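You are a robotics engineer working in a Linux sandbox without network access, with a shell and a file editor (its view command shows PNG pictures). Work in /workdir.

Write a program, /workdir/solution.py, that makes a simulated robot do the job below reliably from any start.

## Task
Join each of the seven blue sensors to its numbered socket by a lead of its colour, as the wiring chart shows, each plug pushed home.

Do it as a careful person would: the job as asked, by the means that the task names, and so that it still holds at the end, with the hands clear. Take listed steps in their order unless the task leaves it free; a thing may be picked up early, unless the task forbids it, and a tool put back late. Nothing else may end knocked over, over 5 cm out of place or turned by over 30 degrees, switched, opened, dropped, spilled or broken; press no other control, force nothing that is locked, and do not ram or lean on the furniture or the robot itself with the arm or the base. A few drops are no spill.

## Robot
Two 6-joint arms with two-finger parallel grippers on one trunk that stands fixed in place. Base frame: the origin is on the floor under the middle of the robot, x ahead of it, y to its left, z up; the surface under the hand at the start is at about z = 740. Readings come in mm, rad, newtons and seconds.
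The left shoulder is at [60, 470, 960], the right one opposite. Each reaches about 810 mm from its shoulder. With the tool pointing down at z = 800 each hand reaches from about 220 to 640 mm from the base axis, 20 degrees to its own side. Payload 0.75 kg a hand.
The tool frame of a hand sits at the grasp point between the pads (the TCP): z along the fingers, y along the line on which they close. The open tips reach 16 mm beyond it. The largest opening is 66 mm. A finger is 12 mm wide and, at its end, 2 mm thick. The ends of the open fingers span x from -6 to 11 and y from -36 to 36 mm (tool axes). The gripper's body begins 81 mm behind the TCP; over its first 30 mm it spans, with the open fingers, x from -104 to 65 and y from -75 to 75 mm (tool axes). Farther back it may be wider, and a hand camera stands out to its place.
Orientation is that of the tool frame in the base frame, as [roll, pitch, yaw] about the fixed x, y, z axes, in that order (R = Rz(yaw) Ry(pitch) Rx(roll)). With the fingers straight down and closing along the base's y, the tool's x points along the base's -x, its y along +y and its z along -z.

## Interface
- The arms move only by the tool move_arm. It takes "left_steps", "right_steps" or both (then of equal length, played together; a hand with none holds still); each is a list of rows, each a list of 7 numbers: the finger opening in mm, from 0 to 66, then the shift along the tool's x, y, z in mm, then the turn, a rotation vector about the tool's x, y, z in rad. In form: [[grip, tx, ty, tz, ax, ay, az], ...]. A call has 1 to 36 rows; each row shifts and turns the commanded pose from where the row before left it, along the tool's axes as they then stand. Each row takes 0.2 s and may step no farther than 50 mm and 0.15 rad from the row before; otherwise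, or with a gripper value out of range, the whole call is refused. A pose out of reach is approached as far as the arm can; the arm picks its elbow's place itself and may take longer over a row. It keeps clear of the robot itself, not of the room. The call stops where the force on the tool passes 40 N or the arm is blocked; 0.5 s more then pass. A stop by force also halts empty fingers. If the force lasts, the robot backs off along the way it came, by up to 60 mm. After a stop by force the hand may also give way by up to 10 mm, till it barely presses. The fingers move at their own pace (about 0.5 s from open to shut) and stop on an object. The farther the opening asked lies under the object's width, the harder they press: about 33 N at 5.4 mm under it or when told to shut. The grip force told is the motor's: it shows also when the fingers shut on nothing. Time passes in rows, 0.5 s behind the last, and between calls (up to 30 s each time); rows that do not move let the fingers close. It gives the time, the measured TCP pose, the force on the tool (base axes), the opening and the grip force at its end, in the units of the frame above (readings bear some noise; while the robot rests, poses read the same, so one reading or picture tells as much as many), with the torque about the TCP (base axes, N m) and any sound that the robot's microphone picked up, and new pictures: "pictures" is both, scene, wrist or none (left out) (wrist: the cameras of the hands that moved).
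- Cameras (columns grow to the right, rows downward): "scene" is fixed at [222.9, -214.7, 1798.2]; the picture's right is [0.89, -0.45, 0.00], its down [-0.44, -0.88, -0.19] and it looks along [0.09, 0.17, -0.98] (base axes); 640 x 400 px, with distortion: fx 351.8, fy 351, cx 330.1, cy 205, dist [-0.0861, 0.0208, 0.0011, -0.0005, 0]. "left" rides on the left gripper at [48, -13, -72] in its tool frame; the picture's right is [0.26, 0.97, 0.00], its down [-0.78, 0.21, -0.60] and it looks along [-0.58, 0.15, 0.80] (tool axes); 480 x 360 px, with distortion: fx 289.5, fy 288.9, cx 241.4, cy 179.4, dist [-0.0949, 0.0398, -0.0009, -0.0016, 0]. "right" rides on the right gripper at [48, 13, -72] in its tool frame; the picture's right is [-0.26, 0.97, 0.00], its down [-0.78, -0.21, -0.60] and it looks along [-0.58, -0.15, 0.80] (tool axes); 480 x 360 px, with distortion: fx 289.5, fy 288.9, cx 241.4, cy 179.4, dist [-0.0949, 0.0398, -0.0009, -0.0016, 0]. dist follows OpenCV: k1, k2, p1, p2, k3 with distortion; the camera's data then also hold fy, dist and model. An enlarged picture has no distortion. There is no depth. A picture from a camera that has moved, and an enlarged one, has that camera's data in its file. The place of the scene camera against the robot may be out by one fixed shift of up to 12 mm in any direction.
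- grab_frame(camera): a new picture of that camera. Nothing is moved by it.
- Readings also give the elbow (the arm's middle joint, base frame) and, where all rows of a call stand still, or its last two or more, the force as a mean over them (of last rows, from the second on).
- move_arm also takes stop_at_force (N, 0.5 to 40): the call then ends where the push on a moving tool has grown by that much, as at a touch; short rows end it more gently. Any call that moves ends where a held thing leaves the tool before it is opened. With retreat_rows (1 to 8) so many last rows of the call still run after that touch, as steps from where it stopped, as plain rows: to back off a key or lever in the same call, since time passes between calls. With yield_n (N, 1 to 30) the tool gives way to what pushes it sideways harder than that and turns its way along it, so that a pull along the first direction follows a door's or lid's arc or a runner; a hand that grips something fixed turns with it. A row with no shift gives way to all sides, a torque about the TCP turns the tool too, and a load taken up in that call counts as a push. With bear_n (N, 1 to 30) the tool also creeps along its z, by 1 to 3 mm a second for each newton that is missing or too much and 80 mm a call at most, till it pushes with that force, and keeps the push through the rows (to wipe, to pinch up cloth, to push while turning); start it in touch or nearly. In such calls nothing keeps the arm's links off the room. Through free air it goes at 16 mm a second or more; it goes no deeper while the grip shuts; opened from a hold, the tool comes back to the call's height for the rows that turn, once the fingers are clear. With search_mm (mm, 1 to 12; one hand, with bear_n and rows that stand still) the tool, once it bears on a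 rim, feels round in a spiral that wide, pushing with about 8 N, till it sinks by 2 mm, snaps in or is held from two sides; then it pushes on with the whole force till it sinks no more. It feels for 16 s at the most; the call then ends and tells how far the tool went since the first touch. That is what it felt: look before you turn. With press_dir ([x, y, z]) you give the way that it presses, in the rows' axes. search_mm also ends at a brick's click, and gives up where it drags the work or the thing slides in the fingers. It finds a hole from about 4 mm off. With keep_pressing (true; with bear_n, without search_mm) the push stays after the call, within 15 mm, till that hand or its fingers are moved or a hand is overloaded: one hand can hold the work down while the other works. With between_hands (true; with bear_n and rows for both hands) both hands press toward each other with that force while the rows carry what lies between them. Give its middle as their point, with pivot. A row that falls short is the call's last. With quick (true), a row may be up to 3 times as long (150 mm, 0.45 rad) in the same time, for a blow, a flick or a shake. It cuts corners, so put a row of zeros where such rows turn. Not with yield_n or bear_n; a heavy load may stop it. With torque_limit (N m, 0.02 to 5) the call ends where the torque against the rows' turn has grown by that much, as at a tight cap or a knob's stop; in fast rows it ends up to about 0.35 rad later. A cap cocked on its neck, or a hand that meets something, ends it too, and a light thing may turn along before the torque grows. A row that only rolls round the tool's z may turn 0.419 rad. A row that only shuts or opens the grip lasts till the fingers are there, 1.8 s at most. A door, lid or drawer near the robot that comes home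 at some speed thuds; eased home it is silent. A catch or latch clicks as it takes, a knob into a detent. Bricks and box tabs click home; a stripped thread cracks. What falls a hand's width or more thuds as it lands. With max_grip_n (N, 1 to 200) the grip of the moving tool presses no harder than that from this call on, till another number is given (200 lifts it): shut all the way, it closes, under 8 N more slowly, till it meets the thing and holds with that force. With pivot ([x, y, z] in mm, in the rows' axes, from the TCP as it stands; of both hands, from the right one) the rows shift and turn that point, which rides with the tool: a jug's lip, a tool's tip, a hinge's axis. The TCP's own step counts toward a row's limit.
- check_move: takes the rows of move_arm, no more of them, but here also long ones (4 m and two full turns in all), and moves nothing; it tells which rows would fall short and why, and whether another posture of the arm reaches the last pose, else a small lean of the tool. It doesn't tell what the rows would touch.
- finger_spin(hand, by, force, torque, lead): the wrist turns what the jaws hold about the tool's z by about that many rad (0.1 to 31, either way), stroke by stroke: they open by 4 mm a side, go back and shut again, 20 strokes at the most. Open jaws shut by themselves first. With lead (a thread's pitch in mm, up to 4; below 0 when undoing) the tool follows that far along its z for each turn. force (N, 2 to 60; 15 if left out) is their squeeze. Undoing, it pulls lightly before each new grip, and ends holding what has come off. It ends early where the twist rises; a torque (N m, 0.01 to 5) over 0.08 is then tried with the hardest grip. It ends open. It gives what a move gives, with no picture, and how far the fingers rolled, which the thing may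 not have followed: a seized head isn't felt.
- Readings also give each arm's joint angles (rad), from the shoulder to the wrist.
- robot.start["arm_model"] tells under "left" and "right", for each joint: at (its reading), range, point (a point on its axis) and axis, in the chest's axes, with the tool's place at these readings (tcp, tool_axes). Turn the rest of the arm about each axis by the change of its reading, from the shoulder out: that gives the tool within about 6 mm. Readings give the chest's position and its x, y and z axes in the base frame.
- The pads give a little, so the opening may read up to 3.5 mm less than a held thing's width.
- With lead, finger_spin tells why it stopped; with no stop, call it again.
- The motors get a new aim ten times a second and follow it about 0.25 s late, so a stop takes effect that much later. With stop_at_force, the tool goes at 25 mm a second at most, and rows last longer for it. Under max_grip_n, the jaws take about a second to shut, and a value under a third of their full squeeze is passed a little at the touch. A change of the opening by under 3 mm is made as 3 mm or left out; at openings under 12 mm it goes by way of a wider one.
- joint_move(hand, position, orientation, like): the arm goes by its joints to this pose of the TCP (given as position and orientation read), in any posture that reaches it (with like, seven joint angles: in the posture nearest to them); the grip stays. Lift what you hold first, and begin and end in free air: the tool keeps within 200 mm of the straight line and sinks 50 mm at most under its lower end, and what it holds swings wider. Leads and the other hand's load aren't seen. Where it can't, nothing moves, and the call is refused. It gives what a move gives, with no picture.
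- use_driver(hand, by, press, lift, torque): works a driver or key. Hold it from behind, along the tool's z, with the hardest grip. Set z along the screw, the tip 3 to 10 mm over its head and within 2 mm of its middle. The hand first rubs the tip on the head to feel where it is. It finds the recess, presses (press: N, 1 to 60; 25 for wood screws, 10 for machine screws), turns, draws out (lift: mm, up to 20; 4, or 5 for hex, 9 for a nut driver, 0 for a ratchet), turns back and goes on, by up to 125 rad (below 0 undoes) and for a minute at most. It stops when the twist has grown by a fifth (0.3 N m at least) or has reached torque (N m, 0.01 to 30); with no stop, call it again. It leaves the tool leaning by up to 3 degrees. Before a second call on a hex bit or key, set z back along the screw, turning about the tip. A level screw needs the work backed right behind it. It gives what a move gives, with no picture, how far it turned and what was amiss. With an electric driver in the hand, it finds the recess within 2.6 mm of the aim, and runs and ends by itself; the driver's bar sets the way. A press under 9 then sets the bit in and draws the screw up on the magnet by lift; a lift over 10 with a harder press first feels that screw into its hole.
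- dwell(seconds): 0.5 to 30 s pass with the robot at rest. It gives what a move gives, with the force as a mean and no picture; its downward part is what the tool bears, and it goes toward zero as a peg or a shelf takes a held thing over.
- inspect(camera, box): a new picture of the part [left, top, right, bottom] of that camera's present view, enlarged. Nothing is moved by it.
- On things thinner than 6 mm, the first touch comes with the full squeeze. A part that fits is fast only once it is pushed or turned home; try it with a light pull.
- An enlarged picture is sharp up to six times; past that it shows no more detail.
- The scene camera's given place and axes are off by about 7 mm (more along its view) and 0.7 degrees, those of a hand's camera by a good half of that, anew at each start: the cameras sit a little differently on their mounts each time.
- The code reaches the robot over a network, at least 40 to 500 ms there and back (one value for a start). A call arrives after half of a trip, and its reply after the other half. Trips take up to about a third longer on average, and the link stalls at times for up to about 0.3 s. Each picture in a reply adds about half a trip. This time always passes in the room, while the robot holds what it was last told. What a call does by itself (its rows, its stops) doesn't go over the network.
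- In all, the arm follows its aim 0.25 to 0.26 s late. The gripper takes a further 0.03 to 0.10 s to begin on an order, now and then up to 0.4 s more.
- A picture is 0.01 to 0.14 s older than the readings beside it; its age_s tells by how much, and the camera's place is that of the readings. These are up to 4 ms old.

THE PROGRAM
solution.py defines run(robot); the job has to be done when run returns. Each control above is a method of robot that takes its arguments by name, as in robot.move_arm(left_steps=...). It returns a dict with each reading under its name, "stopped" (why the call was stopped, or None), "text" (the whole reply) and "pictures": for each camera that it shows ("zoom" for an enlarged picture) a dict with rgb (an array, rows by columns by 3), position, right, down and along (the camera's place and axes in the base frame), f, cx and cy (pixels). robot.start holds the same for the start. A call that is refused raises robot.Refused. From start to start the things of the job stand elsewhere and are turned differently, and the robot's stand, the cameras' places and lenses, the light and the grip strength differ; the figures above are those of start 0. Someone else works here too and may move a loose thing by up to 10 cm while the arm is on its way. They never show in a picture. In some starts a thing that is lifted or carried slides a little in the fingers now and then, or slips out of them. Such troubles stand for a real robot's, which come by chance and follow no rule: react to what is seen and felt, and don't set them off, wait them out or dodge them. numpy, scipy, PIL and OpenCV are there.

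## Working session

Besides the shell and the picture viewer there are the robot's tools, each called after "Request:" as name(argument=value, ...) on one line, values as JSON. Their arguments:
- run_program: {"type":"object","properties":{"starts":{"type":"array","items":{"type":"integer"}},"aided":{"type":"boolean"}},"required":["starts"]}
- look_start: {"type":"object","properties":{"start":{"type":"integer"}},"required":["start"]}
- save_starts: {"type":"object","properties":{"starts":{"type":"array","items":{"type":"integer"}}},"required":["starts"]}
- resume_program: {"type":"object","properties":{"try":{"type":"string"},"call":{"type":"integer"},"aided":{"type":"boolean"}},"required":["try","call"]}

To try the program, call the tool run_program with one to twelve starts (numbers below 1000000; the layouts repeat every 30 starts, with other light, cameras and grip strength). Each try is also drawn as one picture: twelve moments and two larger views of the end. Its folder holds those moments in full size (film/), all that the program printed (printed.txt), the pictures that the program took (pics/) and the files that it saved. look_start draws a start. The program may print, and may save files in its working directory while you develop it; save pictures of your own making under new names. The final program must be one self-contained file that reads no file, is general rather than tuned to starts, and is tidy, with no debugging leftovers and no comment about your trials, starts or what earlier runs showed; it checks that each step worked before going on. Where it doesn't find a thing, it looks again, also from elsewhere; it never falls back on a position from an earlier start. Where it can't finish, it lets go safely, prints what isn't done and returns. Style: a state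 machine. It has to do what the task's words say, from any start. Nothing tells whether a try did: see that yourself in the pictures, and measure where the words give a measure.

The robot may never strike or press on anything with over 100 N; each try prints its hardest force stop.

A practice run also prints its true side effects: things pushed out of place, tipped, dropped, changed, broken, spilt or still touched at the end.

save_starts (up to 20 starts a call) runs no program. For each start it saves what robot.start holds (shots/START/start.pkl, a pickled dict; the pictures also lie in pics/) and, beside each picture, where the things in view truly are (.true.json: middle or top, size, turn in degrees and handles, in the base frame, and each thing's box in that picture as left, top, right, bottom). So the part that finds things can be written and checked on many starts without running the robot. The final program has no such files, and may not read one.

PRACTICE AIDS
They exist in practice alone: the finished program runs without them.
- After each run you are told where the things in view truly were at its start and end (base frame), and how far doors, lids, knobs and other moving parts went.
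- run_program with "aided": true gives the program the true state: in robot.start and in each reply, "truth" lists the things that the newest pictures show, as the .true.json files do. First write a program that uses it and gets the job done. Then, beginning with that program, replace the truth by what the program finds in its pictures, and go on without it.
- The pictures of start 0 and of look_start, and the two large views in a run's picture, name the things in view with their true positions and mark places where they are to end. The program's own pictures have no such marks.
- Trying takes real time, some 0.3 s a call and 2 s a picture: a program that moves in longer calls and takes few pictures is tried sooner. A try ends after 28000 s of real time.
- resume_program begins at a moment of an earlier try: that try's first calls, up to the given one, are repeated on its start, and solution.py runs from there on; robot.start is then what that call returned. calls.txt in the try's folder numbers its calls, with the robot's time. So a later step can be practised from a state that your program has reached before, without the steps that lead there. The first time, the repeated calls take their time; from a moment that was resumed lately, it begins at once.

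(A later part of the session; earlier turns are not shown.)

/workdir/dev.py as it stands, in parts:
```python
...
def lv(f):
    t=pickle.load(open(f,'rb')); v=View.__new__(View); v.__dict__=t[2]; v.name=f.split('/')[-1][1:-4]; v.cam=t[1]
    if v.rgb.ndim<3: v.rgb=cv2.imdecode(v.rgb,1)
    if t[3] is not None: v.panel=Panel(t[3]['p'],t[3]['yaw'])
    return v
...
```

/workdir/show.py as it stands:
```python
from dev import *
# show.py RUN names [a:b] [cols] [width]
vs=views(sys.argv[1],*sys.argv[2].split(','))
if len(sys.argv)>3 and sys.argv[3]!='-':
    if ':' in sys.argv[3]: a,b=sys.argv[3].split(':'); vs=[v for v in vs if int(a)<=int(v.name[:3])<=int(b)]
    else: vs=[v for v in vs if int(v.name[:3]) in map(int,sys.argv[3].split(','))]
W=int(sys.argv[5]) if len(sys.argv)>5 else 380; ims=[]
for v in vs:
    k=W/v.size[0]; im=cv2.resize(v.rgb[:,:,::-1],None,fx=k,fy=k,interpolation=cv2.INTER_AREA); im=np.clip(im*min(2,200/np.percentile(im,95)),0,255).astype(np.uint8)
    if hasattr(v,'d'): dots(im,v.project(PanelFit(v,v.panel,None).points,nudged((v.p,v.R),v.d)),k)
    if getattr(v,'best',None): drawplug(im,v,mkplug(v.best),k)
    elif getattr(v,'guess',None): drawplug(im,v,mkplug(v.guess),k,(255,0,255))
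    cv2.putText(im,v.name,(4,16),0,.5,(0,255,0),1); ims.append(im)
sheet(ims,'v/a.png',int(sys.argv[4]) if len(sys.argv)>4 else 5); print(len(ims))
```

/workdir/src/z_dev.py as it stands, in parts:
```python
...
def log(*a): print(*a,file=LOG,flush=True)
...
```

Request:
resume_program(try="040_start69", call=580, aided=true)

```text
start 69: the program ran to its end; ended at 1022 s after 63 calls; force stops 0; side effects: io orange lead4 a is still touched; picture: runs/042_start69/film.png
truly, at the start (base frame, mm): yellow sensor lead middle [352.0, 97.0, 743.0]; yellow plug middle [341.0, -18.0, 747.0], turned 3.0 degrees; yellow plug middle [381.0, -15.0, 747.0], turned -175.0 degrees; yellow sensor lead middle [300.0, -369.0, 742.0]; yellow plug middle [328.0, -256.0, 747.0], turned -25.0 degrees; yellow plug middle [364.0, -273.0, 747.0], turned -25.0 degrees; orange sensor lead middle [441.0, 223.0, 743.0]; orange plug middle [429.0, 108.0, 747.0], turned 3.0 degrees; orange plug middle [469.0, 111.0, 747.0], turned -175.0 degrees; black sensor lead middle [473.0, -478.0, 743.0]; black plug middle [452.0, -364.0, 747.0], turned -180.0 degrees; black plug middle [492.0, -363.0, 747.0], turned 2.0 degrees; orange sensor lead middle [520.0, 178.0, 743.0]; orange plug middle [501.0, 64.0, 747.0], turned 0.0 degrees; orange plug middle [541.0, 65.0, 747.0], turned -178.0 degrees; black sensor lead middle [607.0, 222.0, 743.0]
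truly, at the end (base frame, mm): yellow sensor lead middle [562.0, -116.0, 863.0]; yellow plug middle [470.0, -106.0, 797.0], turned 79.0 degrees; yellow plug middle [585.0, -19.0, 812.0], turned 125.0 degrees; yellow sensor lead middle [300.0, -369.0, 742.0]; yellow plug middle [328.0, -256.0, 747.0], turned -25.0 degrees; yellow plug middle [364.0, -273.0, 747.0], turned -25.0 degrees; orange sensor lead middle [563.0, -204.0, 868.0]; orange plug middle [470.0, -195.0, 797.0], turned 77.0 degrees; orange plug middle [585.0, -107.0, 812.0], turned 139.0 degrees; black sensor lead middle [550.0, -64.0, 889.0]; black plug middle [585.0, -150.0, 811.0], turned 90.0 degrees; black plug middle [469.0, -62.0, 797.0], turned 81.0 degrees; orange sensor lead middle [538.0, -249.0, 910.0]; orange plug middle [470.0, -282.0, 797.0], turned 75.0 degrees; orange plug middle [585.0, -194.0, 811.0], turned 135.0 degrees; black sensor lead middle [607.0, 222.0, 743.0]
EXC ValueError('end')
done [0, 1, 2, 3] t1021#643 65
```

```bash
cd /workdir && ./lg 042_start69 1,90 230 | grep -v "cand\|^ p[0-9]\|File\|\^\|raise\|sight" | head -22
```

```text
== plug_socket t0#580
held 13.2 [29.2 0.36 21.3] [-0.85 -0.01 -0.52] 0.86
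held 13.2 [29.2 0.33 21.2] [-0.85 -0.00 -0.52] 0.87
 peck 6 [0.00 0.00 0.00] [-0.07 -0.56 -0.61]
0 mid[-1.43 -0.22 29.4] ax[-0.15 0.15] T[469.0, -282.0, 807.0] 3 F6.8 -1.0 5.1 gap 13.2 33.2 
5 mid[-1.20 -0.11 29.2] ax[-0.05 0.16] T[469.0, -282.0, 807.0] 3 F10.2 7.3 10.9 gap 13.2 32.8 
 peck 6 [-0.50 0.25 0.00] [-0.86 -0.57 -0.94]
0 mid[-2.4 -0.18 29.3] ax[-0.16 0.44] T[468.0, -282.0, 807.0] 5 F7.4 -1.9 6.7 gap 13.2 33.5 
5 mid[-1.9 0.02 29.1] ax[-0.03 0.27] T[469.0, -282.0, 807.0] 6 F8.8 8.8 10.5 gap 13.2 32.6 
 peck 6 [-0.25 1.00 0.00] [-0.53 0.96 -0.94]
0 mid[-2.1 1.07 29.2] ax[-0.11 -0.10] T[468.0, -281.0, 807.0] 7 F7.7 0.1 5.5 gap 13.2 33.0 
5 mid[-1.9 1.18 29.2] ax[-0.20 0.00] T[469.0, -281.0, 807.0] 7 F8.7 5.5 9.1 gap 13.2 33.1 
 peck 6 [-1.5 -0.25 0.00] [-1.00 0.41 -1.05]
0 mid[-2.4 0.74 29.1] ax[-0.14 0.15] T[468.0, -281.0, 807.0] 7 F8.7 -0.1 7.1 gap 13.2 33.0 
5 mid[-2.2 0.62 29.0] ax[0.03 0.07] T[468.0, -281.0, 807.0] 8 F9.3 5.0 10.2 gap 13.2 32.8 
 peck 6 [-1.00 -1.25 0.00] [-0.65 -1.16 -0.92]
0 mid[-2.3 -0.81 29.3] ax[-0.22 0.21] T[468.0, -283.0, 807.0] 8 F7.4 2.4 6.0 gap 13.2 32.5 
5 mid[-2.0 -0.67 29.1] ax[-0.04 0.21] T[468.0, -283.0, 807.0] 8 F8.0 6.7 9.2 gap 13.2 33.2 
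held 13.2 [31.0 0.32 16.8] [-0.93 0.00 -0.38] 0.7
held 13.2 [31.0 0.33 16.7] [-0.93 -0.00 -0.38] 0.84
 peck 6 [1.5 0.50 0.00] [2.5 0.68 -0.99]
0 mid[0.58 0.94 29.0] ax[-0.74 -0.04] T[472.0, -281.0, 807.0] 0 F6.3 -4.7 5.8 gap 13.2 33.2 
```

```bash
cd /workdir && ./lg 042_start69 1,190 230 | grep -v "cand\|^ p[0-9]\|File\|\^\|raise\|sight" | sed -n 23,44p | cut -c1-120; python3 - <<'E'
import cv2,glob
from dev import *
f=sorted(glob.glob('runs/042_start69/w*.jpg')); ims=[cv2.imread(f[0]),cv2.imread(f[-1])]
v=lv(sorted(glob.glob('runs/042_start69/p*_s.pkl'))[-1]); ims.append(cv2.resize(v.rgb[:,:,::-1],(576,360)))
cv2.imwrite('v/a.png',np.hstack(ims))
E
```

```text
5 mid[0.90 1.08 28.9] ax[-0.42 -0.01] T[472.0, -281.0, 807.0] 1 F7.6 0.8 8.5 gap 13.2 33.1 
 peck 6 [1.5 0.50 0.00] [1.01 0.26 -2.7]
0 mid[-0.98 0.31 27.2] ax[-0.28 -0.26] T[470.0, -282.0, 806.0] 1 F3.6 -6.6 2.2 gap 13.2 32.6 
5 mid[-0.98 0.41 25.9] ax[0.09 -0.30] T[470.0, -282.0, 804.0] 1 F3.9 1.8 5.3 gap 13.2 33.4 
10 mid[-0.56 0.31 24.0] ax[0.74 -0.48] T[471.0, -282.0, 802.0] 1 F10.0 9.8 11.9 gap 13.2 32.9 
12 mid[-0.45 0.35 22.6] ax[0.90 -0.38] T[471.0, -282.0, 801.0] 1 F12.6 9.4 14.9 gap 13.2 33.4 
14 mid[-0.75 0.23 18.4] ax[1.25 -0.54] T[471.0, -282.0, 797.0] 2 F12.6 14.5 14.7 gap 13.2 32.8 heard: snap
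rel mid[-1.09 0.47 18.6] ax[0.29 -0.14] T[470.0, -282.0, 797.0] 1 F-0.3 -1.3 -2.4 gap 13.2 32.9 heard: snap
Traceback (most recent call last):
ValueError: end

left [-149.5 242.1 1086.6] [2.3 -0.16 1.7 -0.00 1.7 -0.00] 27.8
[457.9 -280.0 801.6] [0.72 0.60 2.3 -2.4 0.99 3.0] 13.2
```

View /workdir/v/a.png

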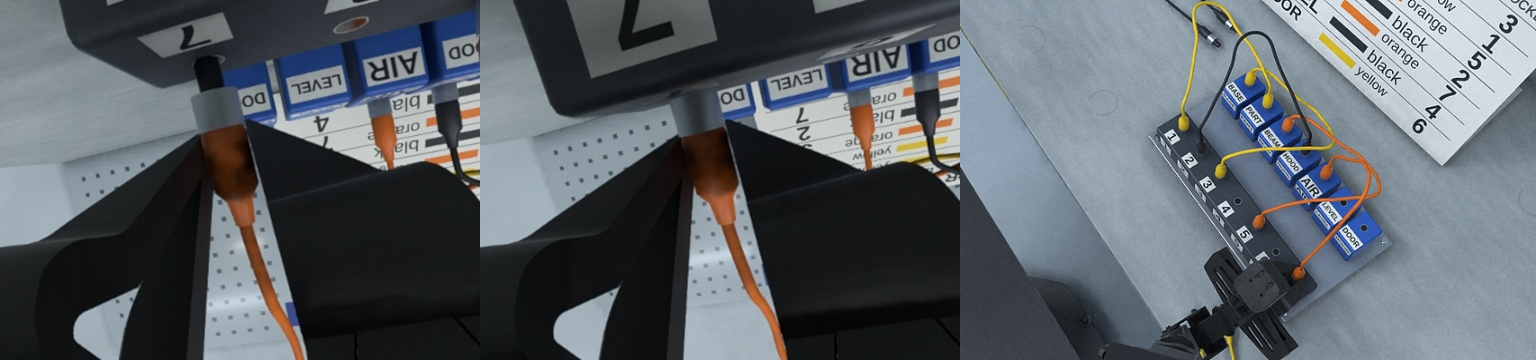

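```bash
cd /workdir && cat > t22.py <<'E'
import sys,glob,numpy as np
np.set_printoptions(precision=1,suppress=True,linewidth=200)
R=[]
for run in sys.argv[1:]:
  for d in sorted(glob.glob(f'runs/{run}*')):
    cur=None; n=0
    for l in open(d+'/log.txt'):
        w=l.replace('[',' ').replace(']',' ').split()
        if not w: continue
        if w[0]=='==': n=0
        if w[0]=='peck':
            n+=1; cur=dict(hole=int(w[1]),land=np.array(w[5:8],float),P={},ok=0,n=n,d=d[-2:]); R.append(cur)
        if w[0]=='push': cur['P'][int(w[1])]=float(w[2])
        if w[0]=='SEATED': cur['ok']=1; cur['hand']=w[2]; cur['col']=w[3]
F=[r for r in R if r['n']==1]; print(len(F),sum(r['ok'] for r in F))
ok=[r for r in R if r['ok'] and r['n']<6]
print('landed z',np.sort([r['land'][2] for r in ok])[::-1][:40])
for f in (5,10,14): print(f,np.sort([r['P'][f] for r in ok if f in r['P']])[:30],np.median([r['P'][f] for r in ok if f in r['P']]))
print('first fails'); 
for r in F:
    if not r['ok']: print(r['d'],r['hole'],r['land'],r['P'])
L=np.array([r['land'] for r in F]); print(L.mean(0),L.std(0))
E
python3 t22.py 038 040
```

```text
191 164
landed z [-0.  -0.6 -0.8 -1.  -1.  -1.  -1.1 -1.1 -1.1 -1.2 -1.2 -1.2 -1.2 -1.3 -1.3 -1.3 -1.4 -1.4 -1.5 -1.5 -1.5 -1.5 -1.5 -1.6 -1.6 -1.6 -1.7 -1.7 -1.7 -1.7 -1.8 -1.8 -1.8 -1.8 -1.8 -1.8 -1.8 -1.9 -1.9
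 -1.9]
5 [1.9 1.9 2.2 2.3 2.3 2.4 2.5 2.6 2.7 2.7 2.8 2.8 2.8 2.8 2.8 2.8 2.8 2.8 2.9 2.9 2.9 2.9 2.9 2.9 2.9 2.9 2.9 2.9 2.9 2.9] 3.45
10 [5.  5.  5.1 5.1 5.2 5.2 5.2 5.3 5.3 5.3 5.3 5.3 5.3 5.3 5.3 5.3 5.4 5.4 5.4 5.4 5.4 5.4 5.5 5.5 5.5 5.5 5.5 5.5 5.5 5.5] 6.0
14 [6.4 6.5 6.6 6.6 6.6 6.7 6.7 6.7 6.7 6.7 6.8 6.8 6.8 6.9 6.9 6.9 6.9 6.9 6.9 6.9 7.  7.  7.  7.  7.  7.  7.  7.  7.1 7.1] 7.6
first fails
60 7 [ 0.8 -1.1 -0.7] {5: 2.7, 10: 5.9, 14: 7.2, 18: 7.4, 22: 7.9, 25: 9.0}
60 6 [ 0.8 -0.2 -2.6] {5: 3.5, 10: 5.7, 14: 6.2, 18: 7.3, 22: 7.4, 25: 9.8}
60 6 [ 1.8 -0.1 -3.1] {5: 3.3, 10: 4.7, 14: 5.1, 18: 5.1, 22: 5.1, 25: 5.1}
61 6 [-0.2 -0.3 -2.3] {5: 3.6, 10: 5.4, 14: 6.5, 18: 8.0, 22: 9.8, 25: 11.6}
62 3 [-1.7 -0.7 -0.4] {5: 0.5}
64 6 [ 2.1  2.2 -0.4] {5: 0.6}
66 7 [ 0.5 -1.1 -0.4] {5: 0.4}
66 10 [-1.8  3.  -2.8] {5: 2.9, 10: 3.9, 14: 7.1, 18: 10.8, 22: 12.4, 25: 13.3}
66 10 [-0.9  2.  -0.9] {5: 0.9}
66 10 [-0.4 -0.4 -4.8] {5: 5.4, 10: 6.2, 14: 6.5, 18: 6.9, 22: 8.4, 25: 12.5}
66 1 [-1.1  0.3 -5.1] {5: 6.4, 10: 7.2, 14: 7.3, 18: 7.3, 22: 7.5}
66 1 [-0.5  2.2 -0.8] {5: 3.5, 10: 6.4, 14: 7.1, 18: 7.2, 22: 7.0, 25: 7.1}
67 1 [0.4 1.5 0.2] {5: -0.2}
67 3 [ 2.   3.  -0.3] {}
68 12 [-0.2 -0.1 -2.3] {5: 4.1, 10: 6.2, 14: 6.8, 18: 7.3, 22: 7.7, 25: 8.1}
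68 5 [ 0.9  2.3 -0.7] {5: 0.8}
68 8 [ 3.2 -0.1  0.3] {5: -0.2}
68 0 [ 0.7 -0.1 -3.2] {5: 3.6, 10: 5.8, 14: 7.2, 18: 7.8, 22: 9.4, 25: 10.3}
69 6 [-0.4 -0.1 -2.6] {5: 4.6, 10: 5.5, 14: 6.6, 18: 7.6, 22: 8.8, 25: 11.1}
69 5 [ 0.3 -1.5 -0.7] {5: 1.0}
70 9 [-0.4  3.   3.1] {}
70 4 [ 0.2 -0.8 -0.8] {5: 1.4}
70 4 [-1.3 -1.9 -3.7] {5: 7.3, 10: 16.3, 14: 19.8, 18: 19.9, 22: 20.0, 25: 20.2}
62 6 [-0.7 -0.8 -0.6] {5: 0.9}
62 5 [-0.6 -2.  -0.6] {5: 0.8}
69 6 [-0.5  0.1 -3.1] {5: 4.0, 10: 5.5, 14: 6.6, 18: 7.6, 22: 10.0, 25: 11.6}
69 6 [-0.7 -1.1 -5. ] {5: 7.6, 10: 14.1, 14: 19.4, 18: 19.6, 22: 19.6, 25: 19.4}
[-0.  -0.1 -2.2] [0.6 0.7 0.9]
```

```bash
cd /workdir && grep -A1 SETBACK runs/040_start69/log.txt | grep -v "^--" | cut -c1-30,150-260 | head -12; python3 show.py 040_start69 x - 4 470
```

```text
SETBACK the plug doesn't go ho
   p154
SETBACK the plug doesn't go ho
   p172
SETBACK the arm was stopped (se commanded pose is now the measured one) | l [-150.0 243.0 1087.0] 27.8 r [554.0 -189.0 904.0] 13.2
   p175
SETBACK the arm was stopped (she commanded pose is now the measured one) | l [-150.0 243.0 1087.0] 27.8 r [532.0 -163.0 981.0] 13.2
   p177
SETBACK the arm was stopped (se commanded pose is now the measured one) | l [-150.0 243.0 1087.0] 27.8 r [510.0 -141.0 979.0] 13.2
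   p179
SETBACK the arm was stopped (se commanded pose is now the measured one) | l [-150.0 243.0 1087.0] 27.8 r [475.0 -172.0 959.0] 13.2
   p181
12
```

View /workdir/v/a.png

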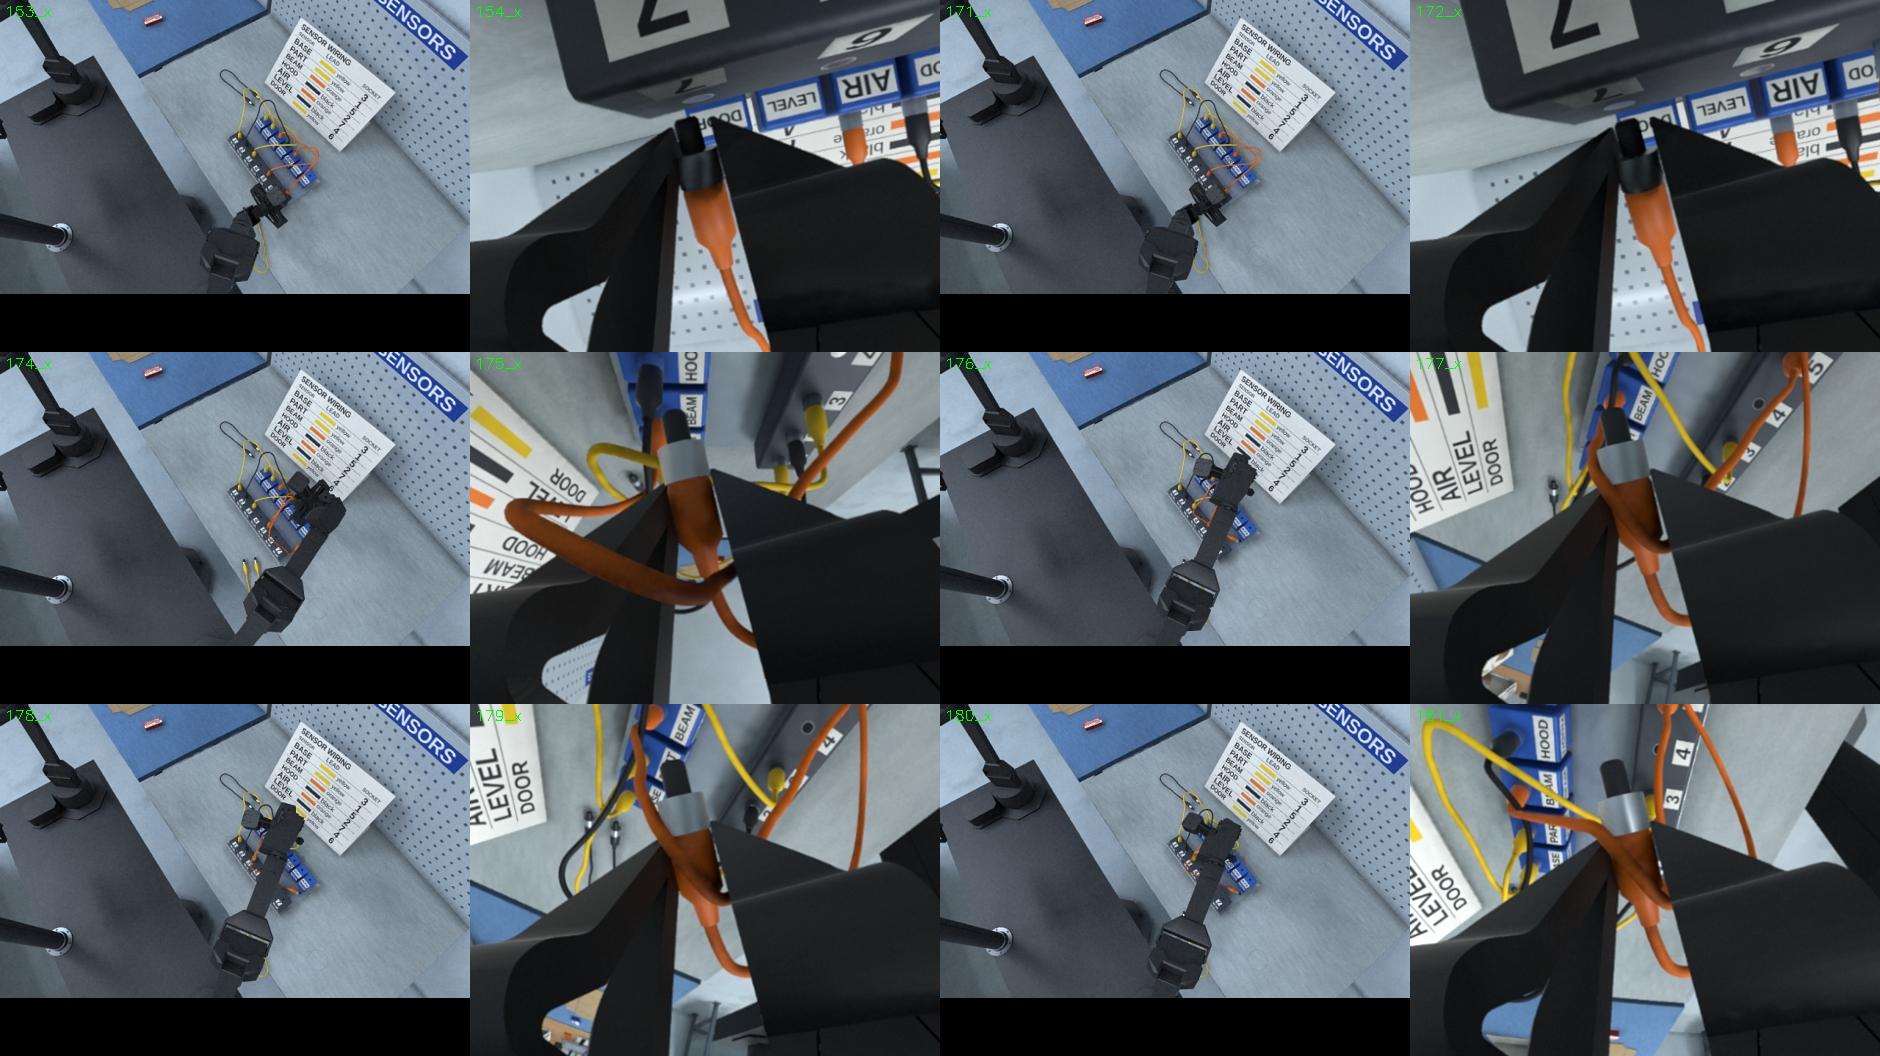

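```bash
cd /workdir && sed -n 106,124p runs/038_start67/log.txt | cut -c1-330 | grep -v "cand\|survey"; grep -h "^shut" runs/038*/log.txt | awk '{print $3}' | sort -n | uniq -c | tr '\n' ';' | tr -s ' '; grep -h -A4 "^shut .* 1[0-9]\.[0-9] " runs/038_start67/log.txt | grep "^held" | head -5
```

```text
CHOSE 1 right 2.1 right 31.0 yellow [360.5 -294.4 747.2] [55.0 0.00 0.00]
== pick_up t262#151
   p022
shut right 13.3 [28.1 0.31 26.7] [-0.82 0.00 -0.58]
NOTE t299#162 move_arm stopped in row 4 (right hand): the held thing left the tool; the commanded pose is now the measured one ['stopped in row 4 (right hand): the held thing left the tool; the commanded pose is now the measured one']
SETBACK the arm was stopped (stopped in row 4 (right hand): the held thing left the tool; the commanded pose is now the measured one) [('l', array([-161.0, 236.0, 1085.0]), 28.2), ('r', array([379.0, -328.0, 821.0]), 0.0)]
   p024
== recover t299#164
== choose_lead t304#168
CHOSE 1 right 2.2 right 31.0 yellow [328.5 -311.4 747.2] [55.0 0.00 0.00]
== pick_up t311#178
   p026
shut right 13.3 [27.5 -0.41 25.9] [-0.82 -0.00 -0.57]
NOTE t344#187 move_arm stopped in row 4 (right hand): the held thing left the tool; the commanded pose is now the measured one ['stopped in row 4 (right hand): the held thing left the tool; the commanded pose is now the measured one']
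SETBACK the arm was stopped (stopped in row 4 (right hand): the held thing left the tool; the commanded pose is now the measured one) [('l', array([-161.0, 236.0, 1084.0]), 28.2), ('r', array([349.0, -345.0, 822.0]), 0.0)]
   p028
 4 2.2; 21 2.4; 2 2.5; 16 2.6; 10 2.7; 9 2.8; 9 2.9; 1 3.0; 1 3.1; 2 3.2; 4 3.3; 3 3.4; 2 3.5; 2 12.9; 10 13.0; 19 13.1; 68 13.2; 39 13.3; 11 13.4; 4 13.5; 3 13.6; 1 14.8; 1 15.2; 1 15.5; 1 19.2; 1 23.3; 1 24.0; 1 25.5;held left 13.3 [28.6 -0.36 22.2] [-0.84 0.00 -0.54] 0.74
held left 13.3 [29.4 -0.46 22.2] [-0.85 0.01 -0.52] 0.66
held right 13.3 [28.5 0.18 23.3] [-0.84 0.00 -0.54] 0.91
held right 13.3 [26.9 -0.14 21.8] [-0.85 0.01 -0.53] 0.8
held right 12.9 [30.8 -0.11 20.1] [-0.85 0.01 -0.53] 0.87
```

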